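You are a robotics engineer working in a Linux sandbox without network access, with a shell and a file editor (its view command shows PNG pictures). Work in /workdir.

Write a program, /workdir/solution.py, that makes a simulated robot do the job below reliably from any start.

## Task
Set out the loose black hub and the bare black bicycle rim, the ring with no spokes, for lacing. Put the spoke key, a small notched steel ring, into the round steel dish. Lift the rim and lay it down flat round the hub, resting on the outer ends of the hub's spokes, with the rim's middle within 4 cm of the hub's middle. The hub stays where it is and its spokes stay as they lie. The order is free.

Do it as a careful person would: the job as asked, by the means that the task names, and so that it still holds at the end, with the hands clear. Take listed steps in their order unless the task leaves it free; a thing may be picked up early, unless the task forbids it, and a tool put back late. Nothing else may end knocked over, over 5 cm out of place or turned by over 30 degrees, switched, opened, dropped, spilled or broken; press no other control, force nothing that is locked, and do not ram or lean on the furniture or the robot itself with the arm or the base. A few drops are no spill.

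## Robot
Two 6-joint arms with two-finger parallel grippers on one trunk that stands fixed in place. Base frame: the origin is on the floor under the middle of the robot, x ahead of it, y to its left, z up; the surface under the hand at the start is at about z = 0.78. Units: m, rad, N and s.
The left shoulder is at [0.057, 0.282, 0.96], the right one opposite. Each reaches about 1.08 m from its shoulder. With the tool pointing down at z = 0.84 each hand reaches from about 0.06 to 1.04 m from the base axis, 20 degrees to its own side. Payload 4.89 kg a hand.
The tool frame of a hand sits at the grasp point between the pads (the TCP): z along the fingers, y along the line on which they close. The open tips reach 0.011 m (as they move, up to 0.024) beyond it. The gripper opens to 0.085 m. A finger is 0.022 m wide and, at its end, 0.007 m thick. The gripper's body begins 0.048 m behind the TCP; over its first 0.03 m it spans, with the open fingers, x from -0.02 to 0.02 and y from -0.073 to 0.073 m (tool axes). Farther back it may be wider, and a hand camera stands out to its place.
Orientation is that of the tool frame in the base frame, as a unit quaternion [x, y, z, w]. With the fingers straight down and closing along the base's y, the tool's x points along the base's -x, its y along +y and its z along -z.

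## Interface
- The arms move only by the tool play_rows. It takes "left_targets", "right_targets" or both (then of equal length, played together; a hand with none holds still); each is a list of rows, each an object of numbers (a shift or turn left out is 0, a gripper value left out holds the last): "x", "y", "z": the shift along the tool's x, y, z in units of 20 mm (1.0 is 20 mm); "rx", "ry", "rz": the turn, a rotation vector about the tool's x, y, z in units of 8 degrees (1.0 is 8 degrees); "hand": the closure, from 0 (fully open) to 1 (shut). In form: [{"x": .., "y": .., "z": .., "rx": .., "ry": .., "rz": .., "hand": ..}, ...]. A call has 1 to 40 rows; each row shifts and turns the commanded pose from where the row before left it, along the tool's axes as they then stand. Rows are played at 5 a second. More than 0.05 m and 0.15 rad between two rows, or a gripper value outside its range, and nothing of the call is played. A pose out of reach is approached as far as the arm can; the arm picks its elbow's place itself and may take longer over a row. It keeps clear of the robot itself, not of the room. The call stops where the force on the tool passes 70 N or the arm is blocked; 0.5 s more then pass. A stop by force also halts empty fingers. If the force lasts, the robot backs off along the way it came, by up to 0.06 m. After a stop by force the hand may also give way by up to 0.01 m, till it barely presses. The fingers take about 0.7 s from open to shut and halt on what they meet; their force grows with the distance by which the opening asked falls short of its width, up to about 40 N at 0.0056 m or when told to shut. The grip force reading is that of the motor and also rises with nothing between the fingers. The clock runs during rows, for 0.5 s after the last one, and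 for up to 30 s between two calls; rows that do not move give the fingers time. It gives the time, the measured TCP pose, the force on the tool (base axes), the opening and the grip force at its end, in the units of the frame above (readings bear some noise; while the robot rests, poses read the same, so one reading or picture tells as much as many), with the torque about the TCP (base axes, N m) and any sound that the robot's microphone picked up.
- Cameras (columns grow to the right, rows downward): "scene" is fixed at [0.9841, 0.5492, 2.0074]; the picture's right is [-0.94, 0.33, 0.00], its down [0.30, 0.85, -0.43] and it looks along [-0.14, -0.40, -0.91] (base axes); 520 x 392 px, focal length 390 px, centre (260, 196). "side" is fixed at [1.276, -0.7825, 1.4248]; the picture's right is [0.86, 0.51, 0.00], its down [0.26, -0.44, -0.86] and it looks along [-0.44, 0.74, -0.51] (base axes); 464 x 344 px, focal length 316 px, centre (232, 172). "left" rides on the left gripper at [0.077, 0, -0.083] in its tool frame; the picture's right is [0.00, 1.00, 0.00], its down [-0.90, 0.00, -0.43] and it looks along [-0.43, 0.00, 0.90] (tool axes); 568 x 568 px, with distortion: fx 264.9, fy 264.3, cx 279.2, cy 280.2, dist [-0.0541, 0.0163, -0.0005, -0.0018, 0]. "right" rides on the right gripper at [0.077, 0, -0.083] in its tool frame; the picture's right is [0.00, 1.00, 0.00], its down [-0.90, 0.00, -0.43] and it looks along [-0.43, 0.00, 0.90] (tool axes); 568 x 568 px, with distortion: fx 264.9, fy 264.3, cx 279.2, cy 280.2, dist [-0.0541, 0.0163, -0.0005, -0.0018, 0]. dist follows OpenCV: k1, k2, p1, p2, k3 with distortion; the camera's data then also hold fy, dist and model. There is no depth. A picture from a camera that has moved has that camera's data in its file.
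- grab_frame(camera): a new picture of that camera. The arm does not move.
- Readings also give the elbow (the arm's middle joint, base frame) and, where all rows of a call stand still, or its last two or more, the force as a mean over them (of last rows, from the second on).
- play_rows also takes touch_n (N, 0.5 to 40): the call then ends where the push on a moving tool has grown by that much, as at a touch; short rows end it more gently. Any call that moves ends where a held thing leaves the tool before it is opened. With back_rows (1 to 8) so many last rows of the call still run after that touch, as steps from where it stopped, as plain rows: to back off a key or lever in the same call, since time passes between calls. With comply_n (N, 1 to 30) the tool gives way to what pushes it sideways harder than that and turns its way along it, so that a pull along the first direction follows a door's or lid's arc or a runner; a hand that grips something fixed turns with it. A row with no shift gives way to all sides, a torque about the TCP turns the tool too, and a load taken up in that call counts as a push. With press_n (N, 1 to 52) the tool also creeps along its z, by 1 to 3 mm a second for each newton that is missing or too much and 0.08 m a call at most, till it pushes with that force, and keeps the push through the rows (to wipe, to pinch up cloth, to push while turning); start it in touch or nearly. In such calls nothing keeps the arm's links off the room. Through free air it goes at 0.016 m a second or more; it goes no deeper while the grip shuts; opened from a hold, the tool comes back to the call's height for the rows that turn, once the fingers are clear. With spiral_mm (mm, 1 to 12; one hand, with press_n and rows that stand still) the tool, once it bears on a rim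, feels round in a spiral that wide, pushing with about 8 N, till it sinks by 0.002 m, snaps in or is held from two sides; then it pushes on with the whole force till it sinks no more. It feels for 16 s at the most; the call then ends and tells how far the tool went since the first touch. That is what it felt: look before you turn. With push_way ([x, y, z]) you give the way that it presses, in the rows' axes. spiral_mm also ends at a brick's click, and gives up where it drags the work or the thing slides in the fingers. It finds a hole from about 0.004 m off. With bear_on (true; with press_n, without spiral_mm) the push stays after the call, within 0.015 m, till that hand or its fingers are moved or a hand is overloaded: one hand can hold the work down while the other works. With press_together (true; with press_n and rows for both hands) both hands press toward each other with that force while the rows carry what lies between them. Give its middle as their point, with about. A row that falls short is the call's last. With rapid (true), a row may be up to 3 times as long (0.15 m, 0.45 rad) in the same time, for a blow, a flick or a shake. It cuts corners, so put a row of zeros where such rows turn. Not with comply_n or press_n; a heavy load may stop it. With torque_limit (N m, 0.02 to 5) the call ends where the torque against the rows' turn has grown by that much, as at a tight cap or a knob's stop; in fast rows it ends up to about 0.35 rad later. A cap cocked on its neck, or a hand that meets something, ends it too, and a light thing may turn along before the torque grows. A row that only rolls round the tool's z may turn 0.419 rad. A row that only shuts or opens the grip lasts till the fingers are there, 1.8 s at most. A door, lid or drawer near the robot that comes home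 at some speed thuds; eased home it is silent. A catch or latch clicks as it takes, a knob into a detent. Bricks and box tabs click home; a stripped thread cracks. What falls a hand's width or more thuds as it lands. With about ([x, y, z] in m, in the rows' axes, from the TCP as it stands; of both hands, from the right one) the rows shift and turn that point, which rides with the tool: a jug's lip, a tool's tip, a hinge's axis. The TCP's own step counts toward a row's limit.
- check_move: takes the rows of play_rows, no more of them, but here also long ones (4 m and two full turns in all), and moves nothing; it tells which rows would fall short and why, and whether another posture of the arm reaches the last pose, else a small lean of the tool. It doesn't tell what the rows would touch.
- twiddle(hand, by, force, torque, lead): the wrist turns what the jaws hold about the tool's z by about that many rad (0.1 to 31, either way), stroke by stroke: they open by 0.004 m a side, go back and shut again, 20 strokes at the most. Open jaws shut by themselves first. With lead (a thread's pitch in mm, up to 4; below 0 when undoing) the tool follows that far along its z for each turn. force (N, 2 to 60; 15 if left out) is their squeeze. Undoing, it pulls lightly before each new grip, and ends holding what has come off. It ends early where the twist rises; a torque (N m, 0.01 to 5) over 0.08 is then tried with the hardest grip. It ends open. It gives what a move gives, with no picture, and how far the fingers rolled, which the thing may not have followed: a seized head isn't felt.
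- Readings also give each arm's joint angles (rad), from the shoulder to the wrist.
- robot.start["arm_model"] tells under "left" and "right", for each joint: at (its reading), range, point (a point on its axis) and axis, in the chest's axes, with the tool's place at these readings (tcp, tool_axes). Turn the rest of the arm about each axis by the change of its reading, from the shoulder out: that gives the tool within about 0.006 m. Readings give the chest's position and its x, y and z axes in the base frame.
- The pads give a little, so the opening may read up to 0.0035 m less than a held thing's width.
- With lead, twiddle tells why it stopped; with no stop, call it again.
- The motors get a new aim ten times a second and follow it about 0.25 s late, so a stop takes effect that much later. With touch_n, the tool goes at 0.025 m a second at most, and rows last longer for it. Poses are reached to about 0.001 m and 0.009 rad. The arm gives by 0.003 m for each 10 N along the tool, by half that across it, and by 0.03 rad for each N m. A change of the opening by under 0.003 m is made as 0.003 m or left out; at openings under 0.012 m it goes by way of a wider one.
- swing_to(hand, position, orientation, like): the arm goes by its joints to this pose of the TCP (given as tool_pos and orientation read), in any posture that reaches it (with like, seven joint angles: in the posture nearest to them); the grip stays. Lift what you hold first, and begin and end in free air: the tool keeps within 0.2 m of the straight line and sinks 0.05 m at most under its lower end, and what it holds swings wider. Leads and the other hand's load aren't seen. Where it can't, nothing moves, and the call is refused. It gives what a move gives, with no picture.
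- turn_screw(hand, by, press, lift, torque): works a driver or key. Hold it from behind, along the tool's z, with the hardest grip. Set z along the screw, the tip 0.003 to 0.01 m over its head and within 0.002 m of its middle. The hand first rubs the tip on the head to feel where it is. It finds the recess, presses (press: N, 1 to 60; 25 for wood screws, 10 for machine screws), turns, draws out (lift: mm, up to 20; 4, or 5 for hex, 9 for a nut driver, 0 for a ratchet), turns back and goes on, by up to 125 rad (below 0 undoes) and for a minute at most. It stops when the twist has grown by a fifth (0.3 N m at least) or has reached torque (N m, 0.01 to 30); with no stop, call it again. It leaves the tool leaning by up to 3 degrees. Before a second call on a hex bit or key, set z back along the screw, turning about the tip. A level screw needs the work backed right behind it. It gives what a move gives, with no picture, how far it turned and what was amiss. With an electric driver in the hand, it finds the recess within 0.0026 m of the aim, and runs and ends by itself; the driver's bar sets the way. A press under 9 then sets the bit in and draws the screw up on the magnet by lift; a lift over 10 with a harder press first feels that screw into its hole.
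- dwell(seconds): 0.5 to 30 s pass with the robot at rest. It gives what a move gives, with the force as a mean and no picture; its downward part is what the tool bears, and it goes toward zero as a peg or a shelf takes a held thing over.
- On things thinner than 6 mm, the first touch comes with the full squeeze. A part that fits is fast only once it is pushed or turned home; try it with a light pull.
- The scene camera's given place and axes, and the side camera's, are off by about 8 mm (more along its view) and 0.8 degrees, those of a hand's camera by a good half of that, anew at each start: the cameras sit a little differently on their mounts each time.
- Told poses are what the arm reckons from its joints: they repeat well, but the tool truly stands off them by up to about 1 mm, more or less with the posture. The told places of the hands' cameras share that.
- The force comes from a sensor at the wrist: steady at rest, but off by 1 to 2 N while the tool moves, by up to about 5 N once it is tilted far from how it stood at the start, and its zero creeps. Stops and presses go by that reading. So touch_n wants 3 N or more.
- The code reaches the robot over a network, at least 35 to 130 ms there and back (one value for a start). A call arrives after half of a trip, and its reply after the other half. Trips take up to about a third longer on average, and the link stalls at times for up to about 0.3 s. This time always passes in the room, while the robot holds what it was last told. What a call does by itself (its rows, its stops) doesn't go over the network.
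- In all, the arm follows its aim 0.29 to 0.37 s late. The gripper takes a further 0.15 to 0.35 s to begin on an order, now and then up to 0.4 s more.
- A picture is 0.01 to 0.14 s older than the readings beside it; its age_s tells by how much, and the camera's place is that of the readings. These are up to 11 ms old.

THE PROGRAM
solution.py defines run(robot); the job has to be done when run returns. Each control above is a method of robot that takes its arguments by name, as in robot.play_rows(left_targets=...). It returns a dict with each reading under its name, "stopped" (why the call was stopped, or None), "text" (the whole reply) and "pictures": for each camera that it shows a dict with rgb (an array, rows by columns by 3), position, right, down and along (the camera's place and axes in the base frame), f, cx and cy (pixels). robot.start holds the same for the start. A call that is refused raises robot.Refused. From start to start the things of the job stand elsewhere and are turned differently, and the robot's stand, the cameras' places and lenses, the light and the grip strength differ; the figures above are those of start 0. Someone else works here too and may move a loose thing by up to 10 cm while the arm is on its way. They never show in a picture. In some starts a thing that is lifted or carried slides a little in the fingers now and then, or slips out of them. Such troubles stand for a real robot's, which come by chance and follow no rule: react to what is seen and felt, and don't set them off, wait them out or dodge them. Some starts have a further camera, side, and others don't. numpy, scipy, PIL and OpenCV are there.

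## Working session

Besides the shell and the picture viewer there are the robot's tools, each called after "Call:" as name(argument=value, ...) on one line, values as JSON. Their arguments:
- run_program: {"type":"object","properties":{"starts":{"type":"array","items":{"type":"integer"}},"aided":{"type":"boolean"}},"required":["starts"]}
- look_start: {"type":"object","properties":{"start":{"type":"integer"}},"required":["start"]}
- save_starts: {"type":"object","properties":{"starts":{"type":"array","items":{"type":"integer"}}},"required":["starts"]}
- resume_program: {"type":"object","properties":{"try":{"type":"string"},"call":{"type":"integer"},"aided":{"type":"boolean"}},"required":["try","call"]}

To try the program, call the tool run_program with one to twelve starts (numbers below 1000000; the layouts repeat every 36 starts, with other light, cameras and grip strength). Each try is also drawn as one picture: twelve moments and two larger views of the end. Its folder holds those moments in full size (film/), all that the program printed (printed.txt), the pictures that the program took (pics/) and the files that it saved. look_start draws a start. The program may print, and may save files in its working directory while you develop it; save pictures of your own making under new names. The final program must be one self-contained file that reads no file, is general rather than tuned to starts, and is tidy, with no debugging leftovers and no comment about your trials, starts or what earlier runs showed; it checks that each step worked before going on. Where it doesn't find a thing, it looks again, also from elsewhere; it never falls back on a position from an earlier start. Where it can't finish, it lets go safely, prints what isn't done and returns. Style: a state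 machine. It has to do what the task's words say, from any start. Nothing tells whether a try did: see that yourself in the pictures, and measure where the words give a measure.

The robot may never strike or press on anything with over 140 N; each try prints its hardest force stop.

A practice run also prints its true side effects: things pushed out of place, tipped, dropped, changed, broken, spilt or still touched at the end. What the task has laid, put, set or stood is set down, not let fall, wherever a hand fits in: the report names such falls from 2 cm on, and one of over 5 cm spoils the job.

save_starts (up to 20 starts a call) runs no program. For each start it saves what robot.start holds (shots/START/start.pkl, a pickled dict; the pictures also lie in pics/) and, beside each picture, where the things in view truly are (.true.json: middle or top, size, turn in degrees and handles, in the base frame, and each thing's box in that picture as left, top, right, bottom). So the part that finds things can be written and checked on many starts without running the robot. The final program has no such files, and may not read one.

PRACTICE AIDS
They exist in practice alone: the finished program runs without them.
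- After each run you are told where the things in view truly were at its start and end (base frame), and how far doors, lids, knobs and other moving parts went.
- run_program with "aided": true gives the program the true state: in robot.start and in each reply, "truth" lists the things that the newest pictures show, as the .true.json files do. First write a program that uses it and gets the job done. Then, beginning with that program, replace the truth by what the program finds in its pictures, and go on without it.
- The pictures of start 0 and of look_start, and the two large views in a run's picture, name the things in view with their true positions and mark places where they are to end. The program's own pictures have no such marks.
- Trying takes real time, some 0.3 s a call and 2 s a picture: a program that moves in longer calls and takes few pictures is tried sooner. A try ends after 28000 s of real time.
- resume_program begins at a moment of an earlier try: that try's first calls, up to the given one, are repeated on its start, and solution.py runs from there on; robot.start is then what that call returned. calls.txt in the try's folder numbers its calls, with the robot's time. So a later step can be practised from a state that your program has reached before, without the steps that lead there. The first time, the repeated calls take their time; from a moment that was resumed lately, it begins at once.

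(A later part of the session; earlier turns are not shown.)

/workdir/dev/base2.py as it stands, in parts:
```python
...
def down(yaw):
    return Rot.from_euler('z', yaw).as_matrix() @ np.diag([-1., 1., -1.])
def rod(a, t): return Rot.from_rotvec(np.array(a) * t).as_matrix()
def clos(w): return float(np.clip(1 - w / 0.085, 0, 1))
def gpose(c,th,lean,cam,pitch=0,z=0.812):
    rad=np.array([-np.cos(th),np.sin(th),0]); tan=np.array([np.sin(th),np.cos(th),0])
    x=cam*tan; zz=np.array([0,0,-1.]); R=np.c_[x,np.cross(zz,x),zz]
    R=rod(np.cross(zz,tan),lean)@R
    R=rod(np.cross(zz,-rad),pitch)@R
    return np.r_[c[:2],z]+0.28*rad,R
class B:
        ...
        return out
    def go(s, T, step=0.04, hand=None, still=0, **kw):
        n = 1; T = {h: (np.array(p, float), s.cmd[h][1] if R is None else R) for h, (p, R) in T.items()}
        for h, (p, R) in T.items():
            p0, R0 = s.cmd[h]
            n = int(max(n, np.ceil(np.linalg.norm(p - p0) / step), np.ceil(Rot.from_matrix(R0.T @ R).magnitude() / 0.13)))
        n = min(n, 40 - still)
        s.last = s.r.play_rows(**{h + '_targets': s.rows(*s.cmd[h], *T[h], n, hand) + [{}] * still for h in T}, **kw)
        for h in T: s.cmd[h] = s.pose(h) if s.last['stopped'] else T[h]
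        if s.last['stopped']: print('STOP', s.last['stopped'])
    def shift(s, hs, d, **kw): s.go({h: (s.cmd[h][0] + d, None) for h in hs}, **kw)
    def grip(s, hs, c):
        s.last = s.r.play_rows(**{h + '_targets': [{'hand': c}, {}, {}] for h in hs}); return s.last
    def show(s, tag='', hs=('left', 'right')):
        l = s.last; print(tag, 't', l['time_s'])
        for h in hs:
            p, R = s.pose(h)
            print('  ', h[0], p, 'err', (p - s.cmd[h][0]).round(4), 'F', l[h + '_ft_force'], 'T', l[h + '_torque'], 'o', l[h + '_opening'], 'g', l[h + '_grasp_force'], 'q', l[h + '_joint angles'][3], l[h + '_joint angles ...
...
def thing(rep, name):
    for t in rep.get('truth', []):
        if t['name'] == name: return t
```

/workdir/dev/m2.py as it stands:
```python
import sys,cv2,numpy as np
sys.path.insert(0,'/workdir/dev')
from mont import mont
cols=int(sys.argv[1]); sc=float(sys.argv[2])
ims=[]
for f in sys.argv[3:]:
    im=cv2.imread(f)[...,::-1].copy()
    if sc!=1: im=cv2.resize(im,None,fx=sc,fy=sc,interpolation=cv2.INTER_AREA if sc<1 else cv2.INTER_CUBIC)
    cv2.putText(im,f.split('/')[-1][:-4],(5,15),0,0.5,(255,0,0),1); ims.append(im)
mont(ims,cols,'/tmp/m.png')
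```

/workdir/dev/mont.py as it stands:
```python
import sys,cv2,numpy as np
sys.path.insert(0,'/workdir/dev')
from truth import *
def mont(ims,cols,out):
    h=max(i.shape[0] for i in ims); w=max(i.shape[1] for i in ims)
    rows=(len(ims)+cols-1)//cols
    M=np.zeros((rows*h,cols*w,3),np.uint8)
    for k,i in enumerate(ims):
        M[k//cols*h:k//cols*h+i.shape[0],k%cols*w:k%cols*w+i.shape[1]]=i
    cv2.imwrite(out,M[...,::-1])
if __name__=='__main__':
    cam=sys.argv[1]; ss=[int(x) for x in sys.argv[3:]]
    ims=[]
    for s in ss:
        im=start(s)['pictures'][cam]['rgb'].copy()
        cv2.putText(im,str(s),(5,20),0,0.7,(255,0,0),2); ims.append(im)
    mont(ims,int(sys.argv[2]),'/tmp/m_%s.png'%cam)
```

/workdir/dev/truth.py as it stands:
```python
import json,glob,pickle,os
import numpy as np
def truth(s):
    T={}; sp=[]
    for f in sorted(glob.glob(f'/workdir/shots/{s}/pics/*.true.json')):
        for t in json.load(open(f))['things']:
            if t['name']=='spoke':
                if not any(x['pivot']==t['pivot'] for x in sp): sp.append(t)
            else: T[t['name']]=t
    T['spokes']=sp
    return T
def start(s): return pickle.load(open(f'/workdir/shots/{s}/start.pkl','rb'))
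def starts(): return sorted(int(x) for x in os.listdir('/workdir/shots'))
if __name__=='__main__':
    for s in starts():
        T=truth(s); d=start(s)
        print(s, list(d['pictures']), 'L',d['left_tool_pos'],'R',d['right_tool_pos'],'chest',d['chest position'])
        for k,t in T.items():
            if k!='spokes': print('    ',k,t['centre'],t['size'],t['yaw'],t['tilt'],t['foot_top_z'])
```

View /workdir/runs/005_start2/film.png

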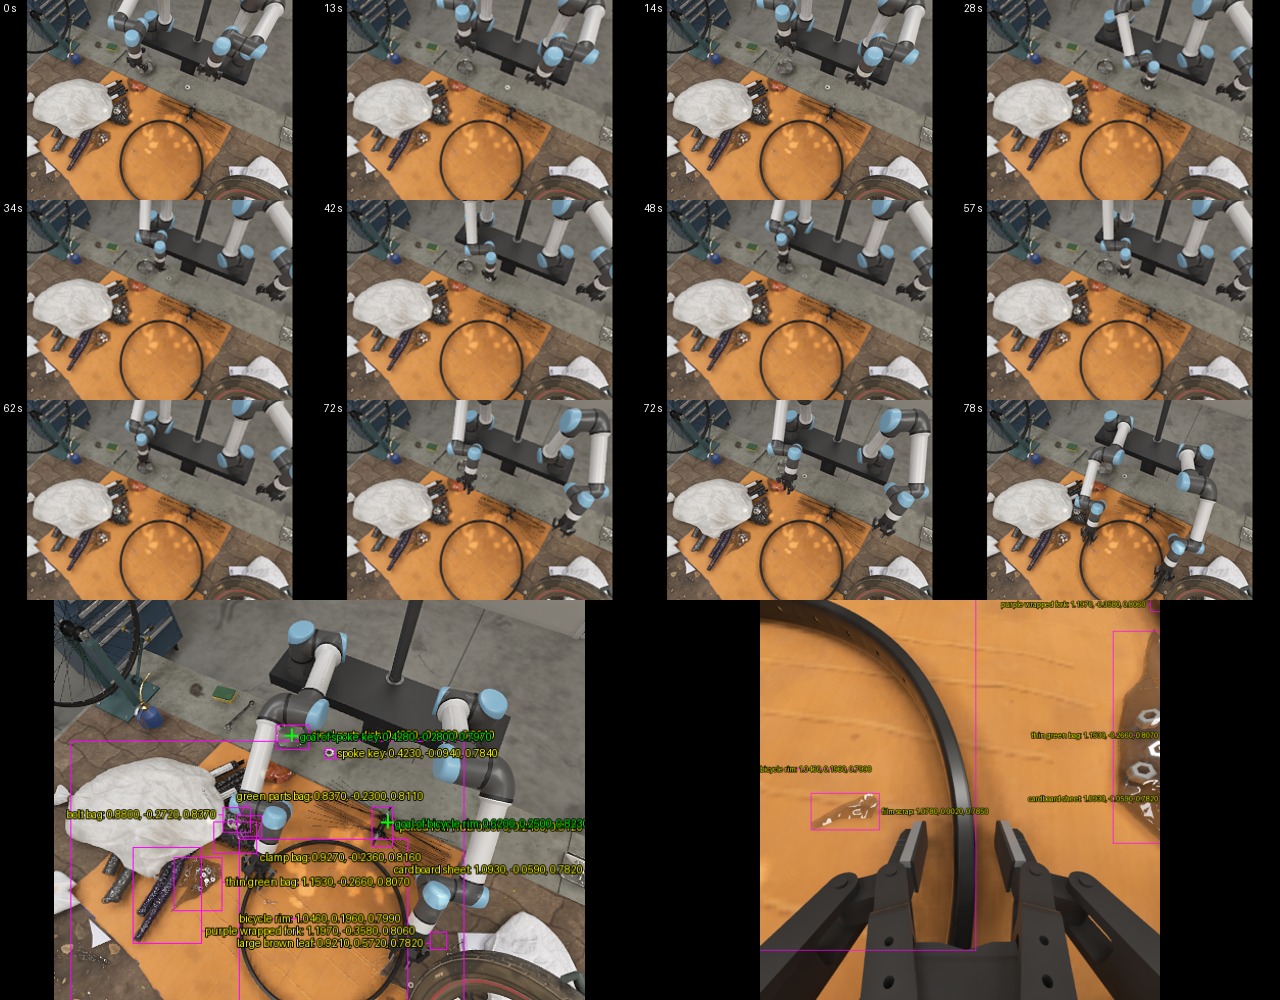

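```bash
cd /workdir/runs; for s in 2 5; do echo == $s; grep -A1 -E "^key (shut|up)" 005_start$s/log.txt | grep -v "^--" | paste - - | cut -c1-190; done; grep -A3 "^over" 005_start1/log.txt | cut -c1-200;  ls 005_start5/pics | grep png | tr '\n' ' '
```

```text
== 2
key shut t 30.4	   r [0.4327 0.1253 0.8058] err [0.0007 0.0003 0.0013] F [-0.2, -0.1, 0.5] T [0.01, -0.03, 0.0] o 0.0415 g 23.2 q 1.655 0.768
key up t 31.6	   r [0.4328 0.1254 0.8632] err [0.0008 0.0004 0.0012] F [0.1, 0.1, -1.2] T [0.0, 0.02, -0.02] o 0.0415 g 23.0 q 1.614 0.768
key shut t 44.2	   r [ 0.4353 -0.0452  0.8053] err [ 0.0003 -0.0002  0.0008] F [-0.1, 0.1, 0.5] T [0.0, -0.01, 0.0] o 0.0415 g 22.5 q 2.059 0.529
key up t 45.6	   r [ 0.4353 -0.0453  0.8625] err [0. 0. 0.] F [-0.2, -0.2, -0.4] T [0.03, -0.02, -0.03] o 0.0305 g 0.0 q 2.016 0.529
key shut t 59.1	   r [ 0.4237 -0.0932  0.8052] err [-0.0003  0.0008  0.0007] F [0.1, -0.3, 0.5] T [0.05, 0.01, 0.0] o 0.0415 g 23.2 q 2.178 0.454
key up t 60.3	   r [ 0.424  -0.0932  0.8623] err [0. 0. 0.] F [0.1, 0.0, -0.1] T [0.01, 0.01, -0.01] o 0.0305 g 0.0 q 2.129 0.454
== 5
key shut t 30.9	   r [0.4075 0.1182 0.8053] err [0.0005 0.0002 0.0008] F [0.1, 0.6, 0.2] T [-0.09, 0.03, 0.0] o 0.0 g 30.3 q 1.719 0.785
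key up t 32.2	   r [0.4074 0.1183 0.8631] err [0.0004 0.0003 0.0011] F [0.2, 1.0, -0.5] T [-0.14, 0.03, -0.01] o 0.0 g 30.2 q 1.679 0.785
key shut t 45.8	   r [0.3926 0.0524 0.8064] err [ 0.0006 -0.0006  0.0019] F [0.1, -0.4, -0.3] T [0.05, 0.0, 0.01] o 0.04 g 41.0 q 1.916 0.723
key up t 47.2	   r [0.3926 0.0525 0.864 ] err [0. 0. 0.] F [0.2, 0.7, -1.1] T [-0.1, 0.03, 0.0] o 0.0288 g 0.1 q 1.874 0.723
key shut t 60.4	   r [0.3782 0.0535 0.8043] err [-0.0008 -0.0005 -0.0002] F [0.1, 0.2, 0.4] T [-0.02, 0.01, 0.0] o 0.04 g 40.5 q 1.941 0.74
key up t 61.6	   r [0.3781 0.0537 0.8617] err [0. 0. 0.] F [-0.6, 0.7, -0.8] T [-0.1, -0.08, -0.01] o 0.0288 g 1.5 q 1.902 0.74
over t 51.9
   l [1.0464 0.5719 0.8866] err [0. 0. 0.] F [0.6, 3.3, 0.5] T [-0.36, 0.02, -0.31] o 0.0451 g 0.0 q 0.796 2.773
   r [0.9834 0.0108 0.889 ] err [0. 0. 0.] F [0.0, -0.5, 0.2] T [0.01, 0.09, 0.02] o 0.0448 g 0.1 q 0.571 -2.635
   MOVED 51.9 film scrap [0.934 0.727 0.783] -> [1.078 0.102 0.785] tilt 0 yaw -90.0
000_left.png 000_right.png 000_scene.png 000_side.png 002_left.png 003_right.png 006_left.png 007_right.png 009_left.png 010_right.png 013_left.png 014_right.png 015_scene.png 017_left.png 019_left.png 023_right.png 025_right.png 028_right.png 031_right.png 034_right.png 036_right.png 037_scene.png 039_right.png 041_right.png 044_right.png 047_right.png 050_right.png 052_right.png 053_scene.png 055_right.png 057_right.png 060_right.png 063_right.png 066_right.png 068_right.png 069_scene.png 073_scene.png 075_left.png 076_right.png 077_scene.png 079_left.png 
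```

```bash
cd /workdir/runs; grep -A2 "^over" 005_start{2,5,12,15,20}/log.txt | cut -c1-200 | grep " l "; grep -A1 -E "^key (shut|up)" 005_start{1,12,15,20}/log.txt -h| grep -v "^--" | paste - - | cut -c1-190;  ls 005_start1/pics | grep png | tail -6| tr '\n' ' '; cd 005_start1; python3 /workdir/dev/m2.py 3 1 film/09_49s.png film/10_52s.png pics/$(ls pics | grep left.png | tail -2 | head -1)
```

```text
005_start2/log.txt-   l [1.0366 0.4749 0.873 ] err [ 0.0004 -0.0009  0.001 ] F [0.8, 0.3, -0.7] T [-0.05, -0.02, 0.01] o 0.0451 g 0.0 q 0.963 3.007
005_start5/log.txt-   l [0.9868 0.5253 0.8724] err [ 0.0006 -0.0005  0.0004] F [2.7, -1.6, -0.2] T [0.07, 0.23, 0.2] o 0.0452 g 0.1 q 1.185 2.946
005_start12/log.txt-   l [1.0561 0.5249 0.8722] err [ 0.0003 -0.0009  0.0002] F [2.5, -0.7, -1.3] T [0.06, 0.1, 0.1] o 0.0452 g 0.0 q 0.822 2.899
005_start15/log.txt-   l [1.1076 0.5746 0.8736] err [ 0.0018 -0.0012  0.0016] F [2.3, -2.8, -1.2] T [0.28, 0.06, 0.23] o 0.0452 g 0.1 q 0.304 2.873
005_start20/log.txt-   l [1.0371 0.4767 0.8739] err [0.0009 0.0009 0.0019] F [0.9, 0.4, 0.5] T [-0.05, 0.18, 0.0] o 0.0452 g 0.1 q 0.96 3.002
key shut t 31.6	   r [ 0.3854 -0.0657  0.8049] err [0.0004 0.0003 0.0004] F [0.1, 0.2, 0.8] T [-0.04, 0.02, 0.01] o 0.0416 g 37.3 q 2.196 -0.97
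key up t 32.9	   r [ 0.3852 -0.066   0.8625] err [0.0002 0.     0.0005] F [0.1, -0.4, -0.8] T [0.05, 0.02, 0.0] o 0.0416 g 37.1 q 2.149 -0.97
key shut t 30.9	   r [0.5501 0.1859 0.8054] err [ 0.0001 -0.0001  0.0009] F [0.6, -1.1, 0.8] T [0.18, 0.09, 0.01] o 0.0 g 27.1 q 1.204 1.068
key up t 34.5	   r [0.5251 0.1937 0.8634] err [ 0.0001 -0.0003  0.0014] F [0.8, -0.4, 0.3] T [0.06, 0.1, 0.01] o 0.0 g 27.6 q 1.203 1.096
key shut t 49.6	   r [0.4656 0.1938 0.8067] err [-0.0004 -0.0002  0.0022] F [0.3, -0.3, -0.4] T [0.04, 0.04, 0.0] o 0.04 g 33.8 q 1.382 1.155
key up t 53.1	   r [0.4407 0.2017 0.864 ] err [-0.0003 -0.0003  0.002 ] F [0.2, -0.5, -1.1] T [0.09, 0.01, -0.03] o 0.04 g 33.7 q 1.368 1.187
key shut t 30.6	   r [ 0.5764 -0.0988  0.8058] err [0.0004 0.0002 0.0013] F [-0.2, 0.0, 0.6] T [0.0, -0.05, 0.02] o 0.042 g 42.2 q 1.822 0.086
key up t 31.9	   r [ 0.576  -0.0989  0.863 ] err [0.     0.0001 0.001 ] F [0.2, -0.2, -0.5] T [0.03, 0.03, 0.0] o 0.042 g 42.5 q 1.782 0.086
key shut t 29.5	   r [ 0.4751 -0.1174  0.8053] err [0.0001 0.0006 0.0008] F [0.0, 0.6, -0.1] T [-0.09, -0.01, -0.01] o 0.0415 g 40.3 q 2.107 0.087
key up t 30.8	   r [ 0.475  -0.1177  0.8633] err [0.     0.0003 0.0013] F [0.4, -0.2, -0.9] T [0.03, 0.05, -0.02] o 0.0415 g 39.1 q 2.061 0.087
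040_right.png 044_scene.png 046_left.png 047_right.png 048_scene.png 050_left.png 
```

View /tmp/m.png

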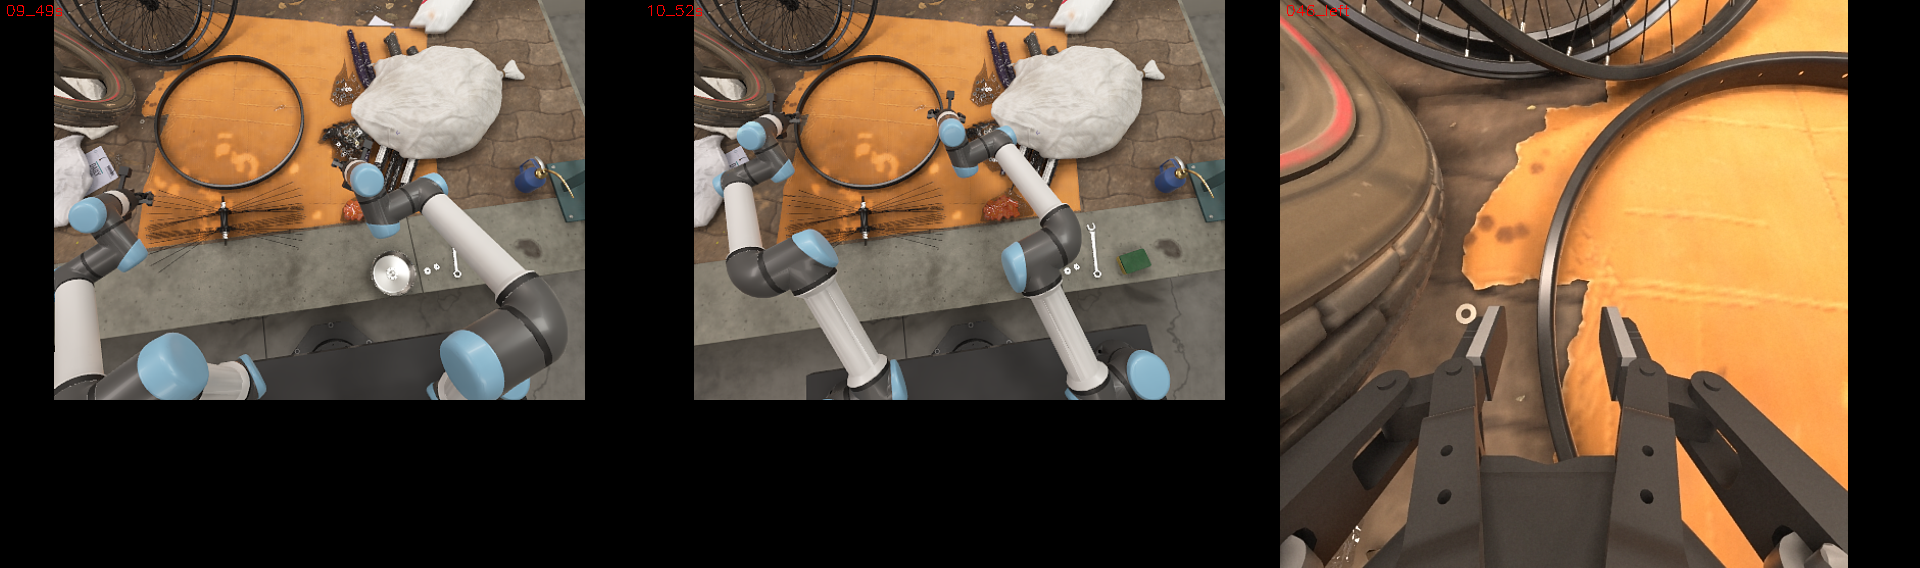

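```bash
cd /workdir
python3 - <<'E'
import pickle,numpy as np
seen={}
for s,hub in ((12,(0.637,0.29)),(15,(0.687,0.34))):
    for tag,c,p,tr,last in pickle.load(open(f'runs/005_start{s}/frames.pkl','rb')):
        for t in tr:
            if 'size' not in t: continue
            k=(t['name'],round(t['size'][0],2))
            if k not in seen:
                seen[k]=1; print(t['name'],(np.array(t['centre'])-[hub[0]+0.409,hub[1]-0.044,0]).round(3),t['size'],t.get('yaw'),t.get('tilt'),t.get('foot_top_z'))
E
python3 dev/mont.py side 3 1 2 5 9 12 15
```

```text
spoke key [-0.496 -0.06   0.784] [0.04, 0.04, 0.009] -107.0 0 [0.78, 0.789]
steel parts dish [-0.659 -0.423  0.801] [0.15, 0.146, 0.042] 39.0 0 [0.78, 0.822]
bicycle rim [0.    0.    0.799] [0.574, 0.574, 0.03] -87.0 0 [0.784, 0.814]
spoked rear hub [-0.409  0.044  0.812] [0.057, 0.056, 0.18] -90.0 90 [0.784, 0.84]
reflector bag [-0.414 -0.46   0.811] [0.19, 0.108, 0.054] -90.0 0 [0.784, 0.838]
rear axle nut [-0.676 -0.636  0.784] [0.017, 0.015, 0.009] -90.0 0 [0.78, 0.789]
front axle nut [-0.666 -0.671  0.784] [0.015, 0.013, 0.009] -90.0 0 [0.78, 0.789]
spanner [-0.616 -0.746  0.784] [0.195, 0.034, 0.01] -8.0 1 [0.778, 0.79]
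cardboard sheet [ 0.047 -0.255  0.782] [1.24, 1.031, 0.004] -90.0 0 [0.78, 0.784]
tiny beige leaf [-0.026  0.305  0.781] [0.008, 0.004, 0.001] -90.0 0 [0.78, 0.781]
steel washer [0.045 0.346 0.781] [0.017, 0.017, 0.002] -90.0 0 [0.78, 0.781]
clamp bag [-0.119 -0.432  0.816] [0.208, 0.12, 0.064] -90.0 1 [0.783, 0.849]
large brown leaf [-0.125  0.376  0.782] [0.075, 0.03, 0.005] -90.0 0 [0.78, 0.785]
thin green bag [ 0.107 -0.462  0.807] [0.121, 0.207, 0.046] -90.0 0 [0.784, 0.83]
green parts bag [-0.209 -0.426  0.811] [0.113, 0.151, 0.053] -90.0 0 [0.784, 0.837]
bolt bag [-0.171 -0.468  0.835] [0.146, 0.124, 0.092] -90.0 1 [0.788, 0.882]
tiny yellow leaf [0.272 0.274 0.781] [0.011, 0.006, 0.002] -90.0 0 [0.78, 0.782]
wrapped seat post [-0.213 -0.507  0.796] [0.101, 0.196, 0.025] -90.0 0 [0.784, 0.809]
purple wrapped fork [ 0.151 -0.554  0.806] [0.09, 0.405, 0.045] -91.0 3 [0.778, 0.834]
film scrap [ 0.032 -0.194  0.785] [0.05, 0.029, 0.002] -90.0 0 [0.784, 0.786]
motorcycle wheel [0.153 0.565 1.034] [0.6, 0.6, 0.087] 34.0 55 [0.763, 1.305]
printed hang tag [-0.159  0.571  0.78 ] [0.263, 0.237, 0.001] -90.0 0 [0.78, 0.781]
```

View /tmp/m_side.png

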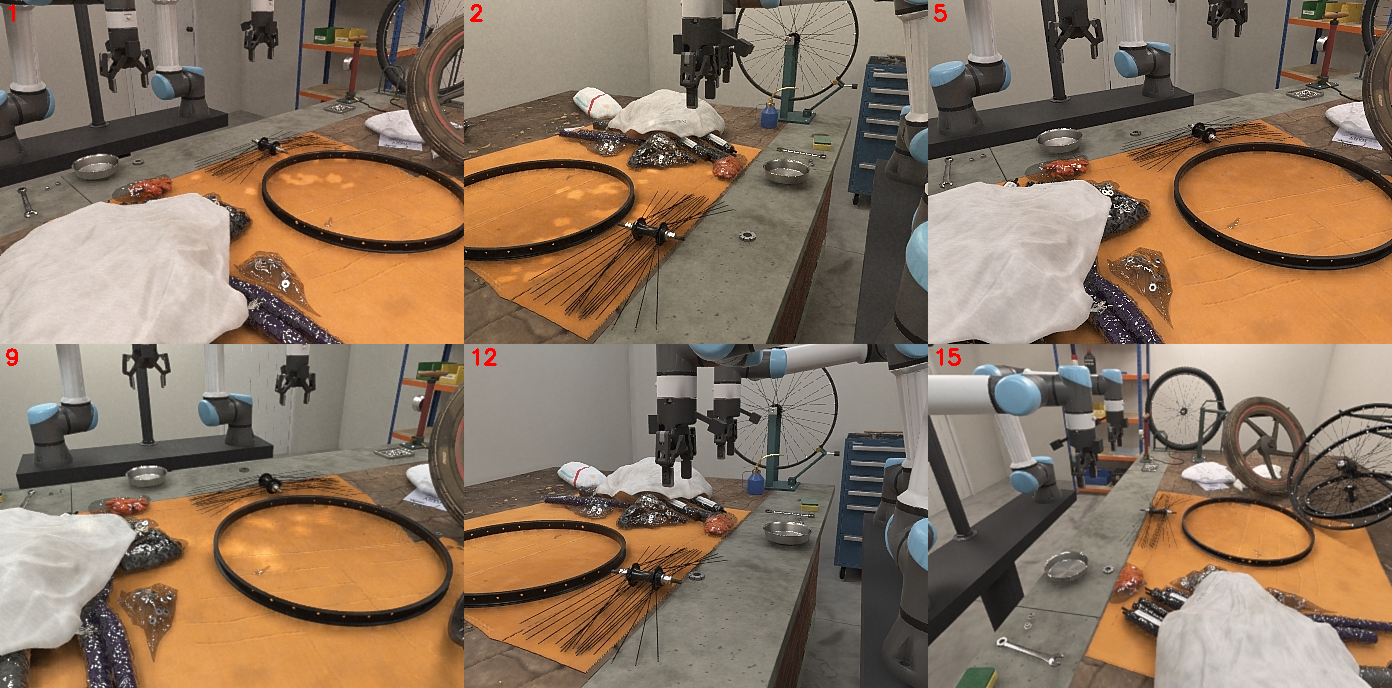

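```bash
cd /workdir; cat dev/base2.py > solution.py; cat >> solution.py <<'E'
import sys
def run(robot):
    sys.stdout = open('log.txt', 'w')
    try: run2(robot)
    finally: sys.stdout.close(); sys.stdout = sys.__stdout__
def run2(robot):
    b = B(robot); r = np.radians; h = 'right'
    rim = np.array(thing(robot.start, 'bicycle rim')['centre']); key = np.array(thing(robot.start, 'spoke key')['centre'])
    b.go({'left': ([0.45, 0.6, 1.1], down(0))})
    for i in range(10):
        z = (0.8045, 0.806)[i % 2]
        b.go({h: ([key[0], key[1], 0.86], down(r(90 - 11 * (i // 2))))}, hand=clos(0.058))
        t = thing(robot.grab_frame(camera=h), 'spoke key'); key = np.array(t['centre'])
        b.go({h: ([key[0], key[1], z], None)}, step=0.01); b.grip([h], 1.0); o = b.last[h + '_opening']; zz = b.last[h + '_tool_pos'][2]
        b.go({h: ([key[0], key[1], 0.862], None)}, step=0.02)
        print('key', key, t['yaw'], 'z', zz, 'open', o, b.last[h + '_opening'], b.last[h + '_grasp_force'])
        if b.last[h + '_opening'] > 0.035: b.go({h: ([key[0], key[1], z], None)}, step=0.01)
        b.grip([h], clos(0.058)); b.shift([h], np.array([0, 0, 0.05]))
    b.go({h: ([0.45, -0.3, 1.1], down(0))})
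    h = 'left'
    b.go({h: ([0.7, 0.4, 1.0], down(r(90)))}, hand=clos(0.045))
    for lean, pitch, z in ((0, 0, .811), (20, 0, .813), (32, 0, .813), (45, 0, .812), (32, 10, .815), (32, 20, .817), (0, 10, .814), (0, 20, .816)):
        t = thing(robot.grab_frame(camera='scene'), 'bicycle rim'); rim = np.array(t['centre'])
        p, R = gpose(rim, r(35), r(lean), 1, r(pitch), z)
        b.go({h: (p + [0, 0, 0.06], R)}); b.go({h: (p, R)}, step=0.01, still=3); T0 = np.array(b.last['left_torque']); F0 = np.array(b.last['left_ft_force'])
        b.grip([h], 1.0); b.shift([h], np.array([0, 0, 0.005]), still=3)
        rad = np.array([-np.cos(r(35)), np.sin(r(35)), 0]); tan = np.array([np.sin(r(35)), np.cos(r(35)), 0]); out = []
        for a in (0, 2, 4, 8):
            b.go({h: (b.cmd[h][0], rod(rad, r(a)) @ R)}, still=3); T = np.array(b.last['left_torque']) - T0
            out.append('%d: r %.2f t %.2f Fz %.1f' % (a, T @ rad, T @ tan, b.last['left_ft_force'][2] - F0[2]))
        print('lean', lean, 'pitch', pitch, 'o', b.last['left_opening'], 'g', b.last['left_grasp_force'], ' | '.join(out))
        b.go({h: (p, R)}); b.grip([h], clos(0.045)); b.shift([h], np.array([0, 0, 0.06]))
    t = thing(robot.grab_frame(camera='scene'), 'bicycle rim'); print(t)
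    rim = np.array([1.046, 0.296, 0.8])
    b.go({h: ([0.8, 0.55, 1.0], rod([0,1,0], -0.5) @ down(r(165)))})
    for z in (0.872, 0.90, 0.84):
        p, R = gpose(rim, r(88), r(45), 1, 0, z)
        b.go({h: (p + [-0.06, 0, 0], R)}, still=3); b.show('free', [h])
        b.go({h: (p + [0.07, 0, 0], R)}, step=0.004, touch_n=6); b.show('x probe %.3f' % z, [h])
        b.go({h: (p + [-0.01, 0, 0], R)}, still=3)
        b.go({h: (p + [-0.01, 0.07, 0], R)}, step=0.004, touch_n=6); b.show('y probe', [h])
        b.go({h: (p + [-0.06, 0, 0], R)})
    b.go({h: ([0.6, 0.55, 1.0], down(r(90)))}); b.go({h: ([0.45, 0.3, 0.95], down(0))}, hand=clos(0.02))
    for lean in (35, 45, 55):
        R = rod([0, 1, 0], -r(lean)) @ down(0)
        b.go({h: ([0.5, 0.3, 0.86], R)}); b.go({h: ([0.5, 0.3, 0.79], R)}, step=0.003, touch_n=4); b.show('camlow %d' % lean, [h]); b.shift([h], np.array([0, 0, 0.05]))
E
```

```text
(no output)
```

Call:
run_program(starts=[1], aided=true)

```text
start 1: the program ran to its end; ended at 364 s after 207 calls; force stops 0; side effects: none; picture: runs/006_start1/film.png
truly, at the start (base frame, m): spoke key middle [0.385, -0.066, 0.784], turned 33.0 degrees; steel parts dish middle [0.377, -0.213, 0.801], turned 35.0 degrees; bicycle rim middle [1.046, 0.296, 0.799], turned -87.0 degrees; spoked rear hub middle [0.637, 0.34, 0.812], turned -90.0 degrees; reflector bag middle [0.632, -0.164, 0.811], turned -90.0 degrees; spoke middle [0.546, 0.472, 0.805], turned to 61.4 degrees (shut -132.0, open 132.0); spoke middle [0.622, 0.479, 0.809], turned to 80.2 degrees (shut -132.0, open 132.0); spoke middle [0.559, 0.217, 0.808], turned to -102.4 degrees (shut -132.0, open 132.0); spoke middle [0.653, 0.483, 0.808], turned to 69.9 degrees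 (shut -132.0, open 132.0); spoke middle [0.619, 0.492, 0.804], turned to 38.1 degrees (shut -132.0, open 132.0); spoke middle [0.561, 0.487, 0.798], turned to 17.8 degrees (shut -132.0, open 132.0); spoke middle [0.622, 0.201, 0.809], turned to -80.5 degrees (shut -132.0, open 132.0); spoke middle [0.569, 0.199, 0.805], turned to -60.9 degrees (shut -132.0, open 132.0); spoke middle [0.653, 0.205, 0.809], turned to -90.7 degrees (shut -132.0, open 132.0); spoke middle [0.616, 0.495, 0.796], turned to -5.2 degrees (shut -132.0, open 132.0); spoke middle [0.611, 0.474, 0.787], turned to -89.2 degrees (shut -132.0, open 132.0)
truly, at the end (base frame, m): spoke key middle [0.385, -0.066, 0.784], turned 33.0 degrees; steel parts dish middle [0.377, -0.213, 0.801], turned 35.0 degrees; bicycle rim middle [1.046, 0.296, 0.799], turned -87.0 degrees; spoked rear hub middle [0.637, 0.34, 0.812], turned -90.0 degrees; spoke middle [0.546, 0.472, 0.805], turned to 61.4 degrees (shut -132.0, open 132.0); spoke middle [0.561, 0.487, 0.798], turned to 17.8 degrees (shut -132.0, open 132.0); spoke middle [0.582, 0.491, 0.791], turned to -25.9 degrees (shut -132.0, open 132.0); spoke middle [0.601, 0.481, 0.788], turned to -68.9 degrees (shut -132.0, open 132.0); spoke middle [0.616, 0.495, 0.796], turned to -5.2 degrees (shut -132.0, open 132.0); spoke middle [0.619, 0.492, 0.804], turned to 38.1 degrees (shut -132.0, open 132.0); spoke middle [0.614, 0.488, 0.79], turned to -48.1 degrees (shut -132.0, open 132.0); spoke middle [0.622, 0.479, 0.809], turned to 80.2 degrees (shut -132.0, open 132.0); spoke middle [0.611, 0.474, 0.787], turned to -89.2 degrees (shut -132.0, open 132.0); spoke middle [0.657, 0.494, 0.802], turned to 27.3 degrees (shut -132.0, open 132.0); spoke middle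 [0.653, 0.483, 0.808], turned to 69.9 degrees (shut -132.0, open 132.0); spoke middle [0.66, 0.495, 0.794], turned to -16.0 degrees (shut -132.0, open 132.0)
truly, parts that move: spoke turns from -132 (shut) to 132 (open) degrees: 61.4 at the start, 61.4 to 61.4 on the way, 61.4 at the end; spoke turns from -132 (shut) to 132 (open) degrees: 80.2 at the start, 80.2 to 80.2 on the way, 80.2 at the end; spoke turns from -132 (shut) to 132 (open) degrees: -102.4 at the start, -102.4 to -102.4 on the way, -102.4 at the end; spoke turns from -132 (shut) to 132 (open) degrees: 69.9 at the start, 69.9 to 69.9 on the way, 69.9 at the end; spoke turns from -132 (shut) to 132 (open) degrees: 38.1 at the start, 38.1 to 38.1 on the way, 38.1 at the end; spoke turns from -132 (shut) to 132 (open) degrees: 17.8 at the start, 17.8 to 17.8 on the way, 17.8 at the end; spoke turns from -132 (shut) to 132 (open) degrees: -80.5 at the start, -80.5 to -80.5 on the way, -80.5 at the end; spoke turns from -132 (shut) to 132 (open) degrees: -60.9 at the start, -60.9 to -60.9 on the way, -60.9 at the end
```

```bash
cd /workdir; cut -c1-170 $(ls -d runs/* | tail -1)/log.txt
```

```text
key [ 0.385 -0.066  0.784] 33.0 z 0.8045 open 0.0416 0.0416 37.9
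key [ 0.385 -0.066  0.784] 33.0 z 0.8061 open 0.0416 0.0416 38.0
key [ 0.385 -0.066  0.784] 33.0 z 0.8049 open 0.04 0.04 37.0
key [ 0.385 -0.066  0.784] 33.0 z 0.8068 open 0.04 0.04 37.5
key [ 0.385 -0.066  0.784] 33.0 z 0.8061 open 0.0416 0.0416 37.5
key [ 0.385 -0.066  0.784] 33.0 z 0.8075 open 0.0416 0.0416 38.0
key [ 0.385 -0.066  0.784] 33.0 z 0.8063 open 0.0419 0.0419 37.2
key [ 0.385 -0.066  0.784] 33.0 z 0.8085 open 0.0419 0.0419 37.4
key [ 0.385 -0.066  0.784] 33.0 z 0.8076 open 0.0416 0.0416 37.6
key [ 0.385 -0.066  0.784] 33.0 z 0.809 open 0.0416 0.0416 37.4
lean 0 pitch 0 o 0.0 g 30.5 0: r -0.05 t -0.02 Fz -0.5 | 2: r -0.03 t -0.01 Fz -0.3 | 4: r -0.03 t 0.07 Fz -0.6 | 8: r -0.08 t 0.08 Fz -0.1
lean 20 pitch 0 o 0.0 g 30.4 0: r -0.03 t 0.03 Fz -0.7 | 2: r -0.02 t 0.06 Fz -0.2 | 4: r -0.01 t 0.06 Fz 0.2 | 8: r -0.08 t 0.08 Fz -0.2
lean 32 pitch 0 o 0.0 g 29.5 0: r -0.03 t -0.04 Fz -0.5 | 2: r -0.02 t -0.03 Fz -0.5 | 4: r 0.01 t 0.01 Fz -0.4 | 8: r -0.01 t 0.02 Fz -0.2
lean 45 pitch 0 o 0.0 g 30.2 0: r -0.07 t -0.05 Fz -0.7 | 2: r -0.04 t -0.02 Fz -0.2 | 4: r -0.03 t -0.05 Fz -0.4 | 8: r -0.01 t -0.02 Fz 0.0
lean 32 pitch 10 o 0.0 g 30.5 0: r -0.00 t -0.06 Fz -0.9 | 2: r 0.03 t -0.08 Fz -0.9 | 4: r -0.00 t -0.06 Fz -0.7 | 8: r -0.04 t -0.04 Fz -0.6
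lean 32 pitch 20 o 0.0 g 29.6 0: r -0.02 t -0.07 Fz -0.5 | 2: r -0.06 t -0.04 Fz -0.6 | 4: r 0.02 t -0.03 Fz -0.4 | 8: r -0.04 t -0.04 Fz -0.2
lean 0 pitch 10 o 0.0 g 28.3 0: r -0.01 t -0.02 Fz -0.6 | 2: r -0.03 t -0.01 Fz -0.4 | 4: r -0.08 t -0.05 Fz -0.6 | 8: r -0.04 t -0.02 Fz -0.3
lean 0 pitch 20 o 0.0 g 27.5 0: r -0.05 t -0.00 Fz -1.1 | 2: r -0.06 t -0.02 Fz -0.9 | 4: r -0.07 t 0.02 Fz -1.2 | 8: r -0.12 t 0.01 Fz -0.7
{'name': 'bicycle rim', 'centre': [1.046, 0.296, 0.799], 'size': [0.574, 0.574, 0.03], 'yaw': -87.0, 'tilt': 0, 'foot_top_z': [0.784, 0.814]}
free t 284.1
   l [0.9725 0.4031 0.9242] err [-0.0037 -0.1727  0.0522] F [0.7, 3.8, -0.2] T [-0.43, 0.0, -0.33] o 0.0451 g 0.1 q 1.157 2.129
x probe 0.872 t 291.5
   l [1.0622 0.308  0.9132] err [-0.044  -0.2678  0.0412] F [0.7, 3.6, -0.1] T [-0.41, 0.02, -0.31] o 0.0451 g 0.1 q 0.654 2.255
y probe t 297.8
   l [1.059  0.4115 0.9366] err [ 0.0328 -0.2343  0.0646] F [1.0, 3.4, -0.4] T [-0.4, 0.01, -0.31] o 0.0451 g 0.0 q 0.653 2.145
free t 300.7
   l [0.971  0.3972 0.9515] err [-0.0052 -0.1786  0.0515] F [1.2, 4.0, -0.9] T [-0.48, 0.0, -0.39] o 0.0451 g 0.0 q 1.147 2.136
x probe 0.900 t 308.1
   l [1.0601 0.3019 0.9407] err [-0.0461 -0.2739  0.0407] F [0.8, 4.2, 0.1] T [-0.45, 0.05, -0.37] o 0.0451 g 0.0 q 0.646 2.262
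y probe t 314.4
   l [1.0573 0.4059 0.9641] err [ 0.0311 -0.2399  0.0641] F [0.7, 3.6, -0.3] T [-0.42, 0.0, -0.32] o 0.0451 g 0.0 q 0.641 2.15
free t 317.6
   l [0.9798 0.4112 0.8943] err [ 0.0036 -0.1646  0.0543] F [0.9, 3.7, 0.0] T [-0.4, 0.04, -0.32] o 0.0451 g 0.1 q 1.136 2.122
x probe 0.840 t 324.9
   l [1.0689 0.316  0.883 ] err [-0.0373 -0.2598  0.043 ] F [0.7, 4.0, 0.2] T [-0.43, 0.06, -0.35] o 0.0451 g 0.1 q 0.62 2.248
y probe t 331.2
   l [1.0667 0.4194 0.9069] err [ 0.0405 -0.2264  0.0669] F [0.3, 3.5, -0.4] T [-0.4, -0.05, -0.3] o 0.0451 g 0.1 q 0.618 2.138
camlow 35 t 347.0
   l [0.4662 0.5959 0.8197] err [-0.0338  0.2959  0.0297] F [0.2, 2.7, -0.1] T [-0.33, -0.02, -0.17] o 0.0198 g 0.0 q 2.519 -1.957
camlow 45 t 355.1
   l [0.466  0.5961 0.8189] err [-0.034   0.2961  0.0289] F [0.8, 3.5, 0.3] T [-0.37, 0.06, -0.3] o 0.0198 g 0.0 q 2.508 -2.112
camlow 55 t 363.1
   l [0.4666 0.5959 0.8182] err [-0.0334  0.2959  0.0282] F [1.2, 4.0, 0.1] T [-0.38, 0.06, -0.41] o 0.0198 g 0.1 q 2.468 -2.314
```

```bash
cd /workdir
sed -i 's/            p0, R0 = s.cmd\[h\]$/            if sync: s.cmd[h] = s.pose(h)\n            p0, R0 = s.cmd[h]/; s/still=0, \*\*kw):/still=0, sync=True, **kw):/' dev/base2.py
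sed -i 's/for h in hs}, \*\*kw)$/for h in hs}, sync=False, **kw)/' dev/base2.py
cat dev/base2.py > solution.py; cat >> solution.py <<'E'
import sys
def run(robot):
    sys.stdout = open('log.txt', 'w')
    try: run2(robot)
    finally: sys.stdout.close(); sys.stdout = sys.__stdout__
def run2(robot):
    b = B(robot); r = np.radians; h = 'right'
    rim = np.array(thing(robot.start, 'bicycle rim')['centre']); key = np.array(thing(robot.start, 'spoke key')['centre'])
    b.go({'left': ([0.45, 0.6, 1.1], down(0))})
    if rim[1] < 0.27:
      home = key.copy()
      for i in range(12):
        z = 0.8045
        b.go({h: ([key[0], key[1], 0.95], down(0))}, hand=clos(0.058))
        for zz in (0.86, z, z):
            t = thing(robot.grab_frame(camera=h), 'spoke key') or thing(robot.grab_frame(camera='scene'), 'spoke key'); k2 = np.array(t['centre'])
            if np.linalg.norm(k2 - key) > 0.004 and b.last[h + '_tool_pos'][2] < 0.85:
                print('moved', k2); b.shift([h], np.array([0, 0, 0.05])); b.go({h: ([k2[0], k2[1], 0.86], None)})
            key = k2
            b.go({h: ([key[0], key[1], zz], None)}, step=0.01)
        b.grip([h], 1.0); o = b.last[h + '_opening']; zz = b.last[h + '_tool_pos'][2]
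        b.go({h: ([key[0], key[1], 0.862], None)}, step=0.02)
        t2 = thing(robot.grab_frame(camera=h), 'spoke key')
        print('key', key, t['yaw'], t['tilt'], 'z', zz, 'open', o, b.last[h + '_opening'], b.last[h + '_grasp_force'], t2 and t2['centre'], b.last['time_s'])
        for tgt in ([home[0], home[1] - 0.12, 0.862], [home[0], home[1], 0.862]):
            if b.last[h + '_grasp_force'] > 10: b.go({h: (tgt, None)}, step=0.03)
        t2 = thing(robot.grab_frame(camera=h), 'spoke key'); print('    ', t2 and (t2['centre'], t2['tilt']), b.last[h + '_tool_pos'], b.last[h + '_opening'])
        if b.last[h + '_grasp_force'] > 10: b.go({h: ([home[0], home[1], z], None)}, step=0.01); key = home.copy()
        b.grip([h], clos(0.058)); b.shift([h], np.array([0, 0, 0.05]))
      return
    b.go({h: ([0.45, -0.3, 1.1], down(0))})
    h = 'left'
    b.go({h: ([0.7, 0.4, 1.0], down(r(-90)))}, hand=clos(0.045))
    for lean, pitch, z in ((0, 0, .811), (20, 0, .813), (32, 0, .813), (45, 0, .812), (32, 10, .815), (32, 20, .817), (0, 10, .814), (0, 20, .816)):
        t = thing(robot.grab_frame(camera='scene'), 'bicycle rim'); rim = np.array(t['centre'])
        p, R = gpose(rim, r(35), r(lean), 1, r(pitch), z)
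        b.go({h: (p + [0, 0, 0.06], R)}); b.go({h: (p, R)}, step=0.01, still=3); T0 = np.array(b.last['left_torque']); F0 = np.array(b.last['left_ft_force'])
        b.grip([h], 1.0); b.shift([h], np.array([0, 0, 0.005]), still=3)
        rad = np.array([-np.cos(r(35)), np.sin(r(35)), 0]); tan = np.array([np.sin(r(35)), np.cos(r(35)), 0]); out = []
        for a in (0, 2, 4, 8):
            b.go({h: (b.cmd[h][0], rod(rad, r(a)) @ R)}, still=3, sync=False); T = np.array(b.last['left_torque']) - T0
            out.append('%d: r %.2f t %.2f Fz %.1f' % (a, T @ rad, T @ tan, b.last['left_ft_force'][2] - F0[2]))
        print('lean', lean, 'pitch', pitch, 'o', b.last['left_opening'], 'g', b.last['left_grasp_force'], ' | '.join(out))
        b.go({h: (p, R)}); b.grip([h], clos(0.045)); b.shift([h], np.array([0, 0, 0.06]))
    t = thing(robot.grab_frame(camera='scene'), 'bicycle rim'); print(t)
    rim = np.array([1.046, 0.296, 0.8])
    b.go({h: ([0.7, 0.5, 1.0], down(0))}); b.go({h: ([0.7, 0.5, 1.0], down(r(90)))})
    b.go({h: ([0.8, 0.55, 1.0], rod([0,1,0], -0.5) @ down(r(165)))})
    for z in (0.872, 0.91, 0.84):
        p, R = gpose(rim, r(88), r(45), 1, 0, z)
        b.go({h: (p + [-0.06, 0, 0], R)}, still=3); b.show('free', [h])
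        b.go({h: (p + [0.07, 0, 0], R)}, step=0.004, touch_n=6); b.show('x probe %.3f' % z, [h])
        b.go({h: (p + [-0.02, 0, 0], R)}, still=3)
        b.go({h: (p + [-0.02, 0.07, 0], R)}, step=0.004, touch_n=6); b.show('y probe', [h])
        b.go({h: (p + [-0.06, 0, 0], R)})
    b.go({h: ([0.6, 0.55, 1.0], down(r(90)))}); b.go({h: ([0.45, 0.3, 0.95], down(0))}, hand=clos(0.02))
    for lean in (35, 45, 55):
        R = rod([0, 1, 0], -r(lean)) @ down(0)
        b.go({h: ([0.5, 0.3, 0.86], R)}); b.go({h: ([0.5, 0.3, 0.79], R)}, step=0.003, touch_n=4); b.show('camlow %d' % lean, [h]); b.shift([h], np.array([0, 0, 0.05]))
E
```

```text
(no output)
```

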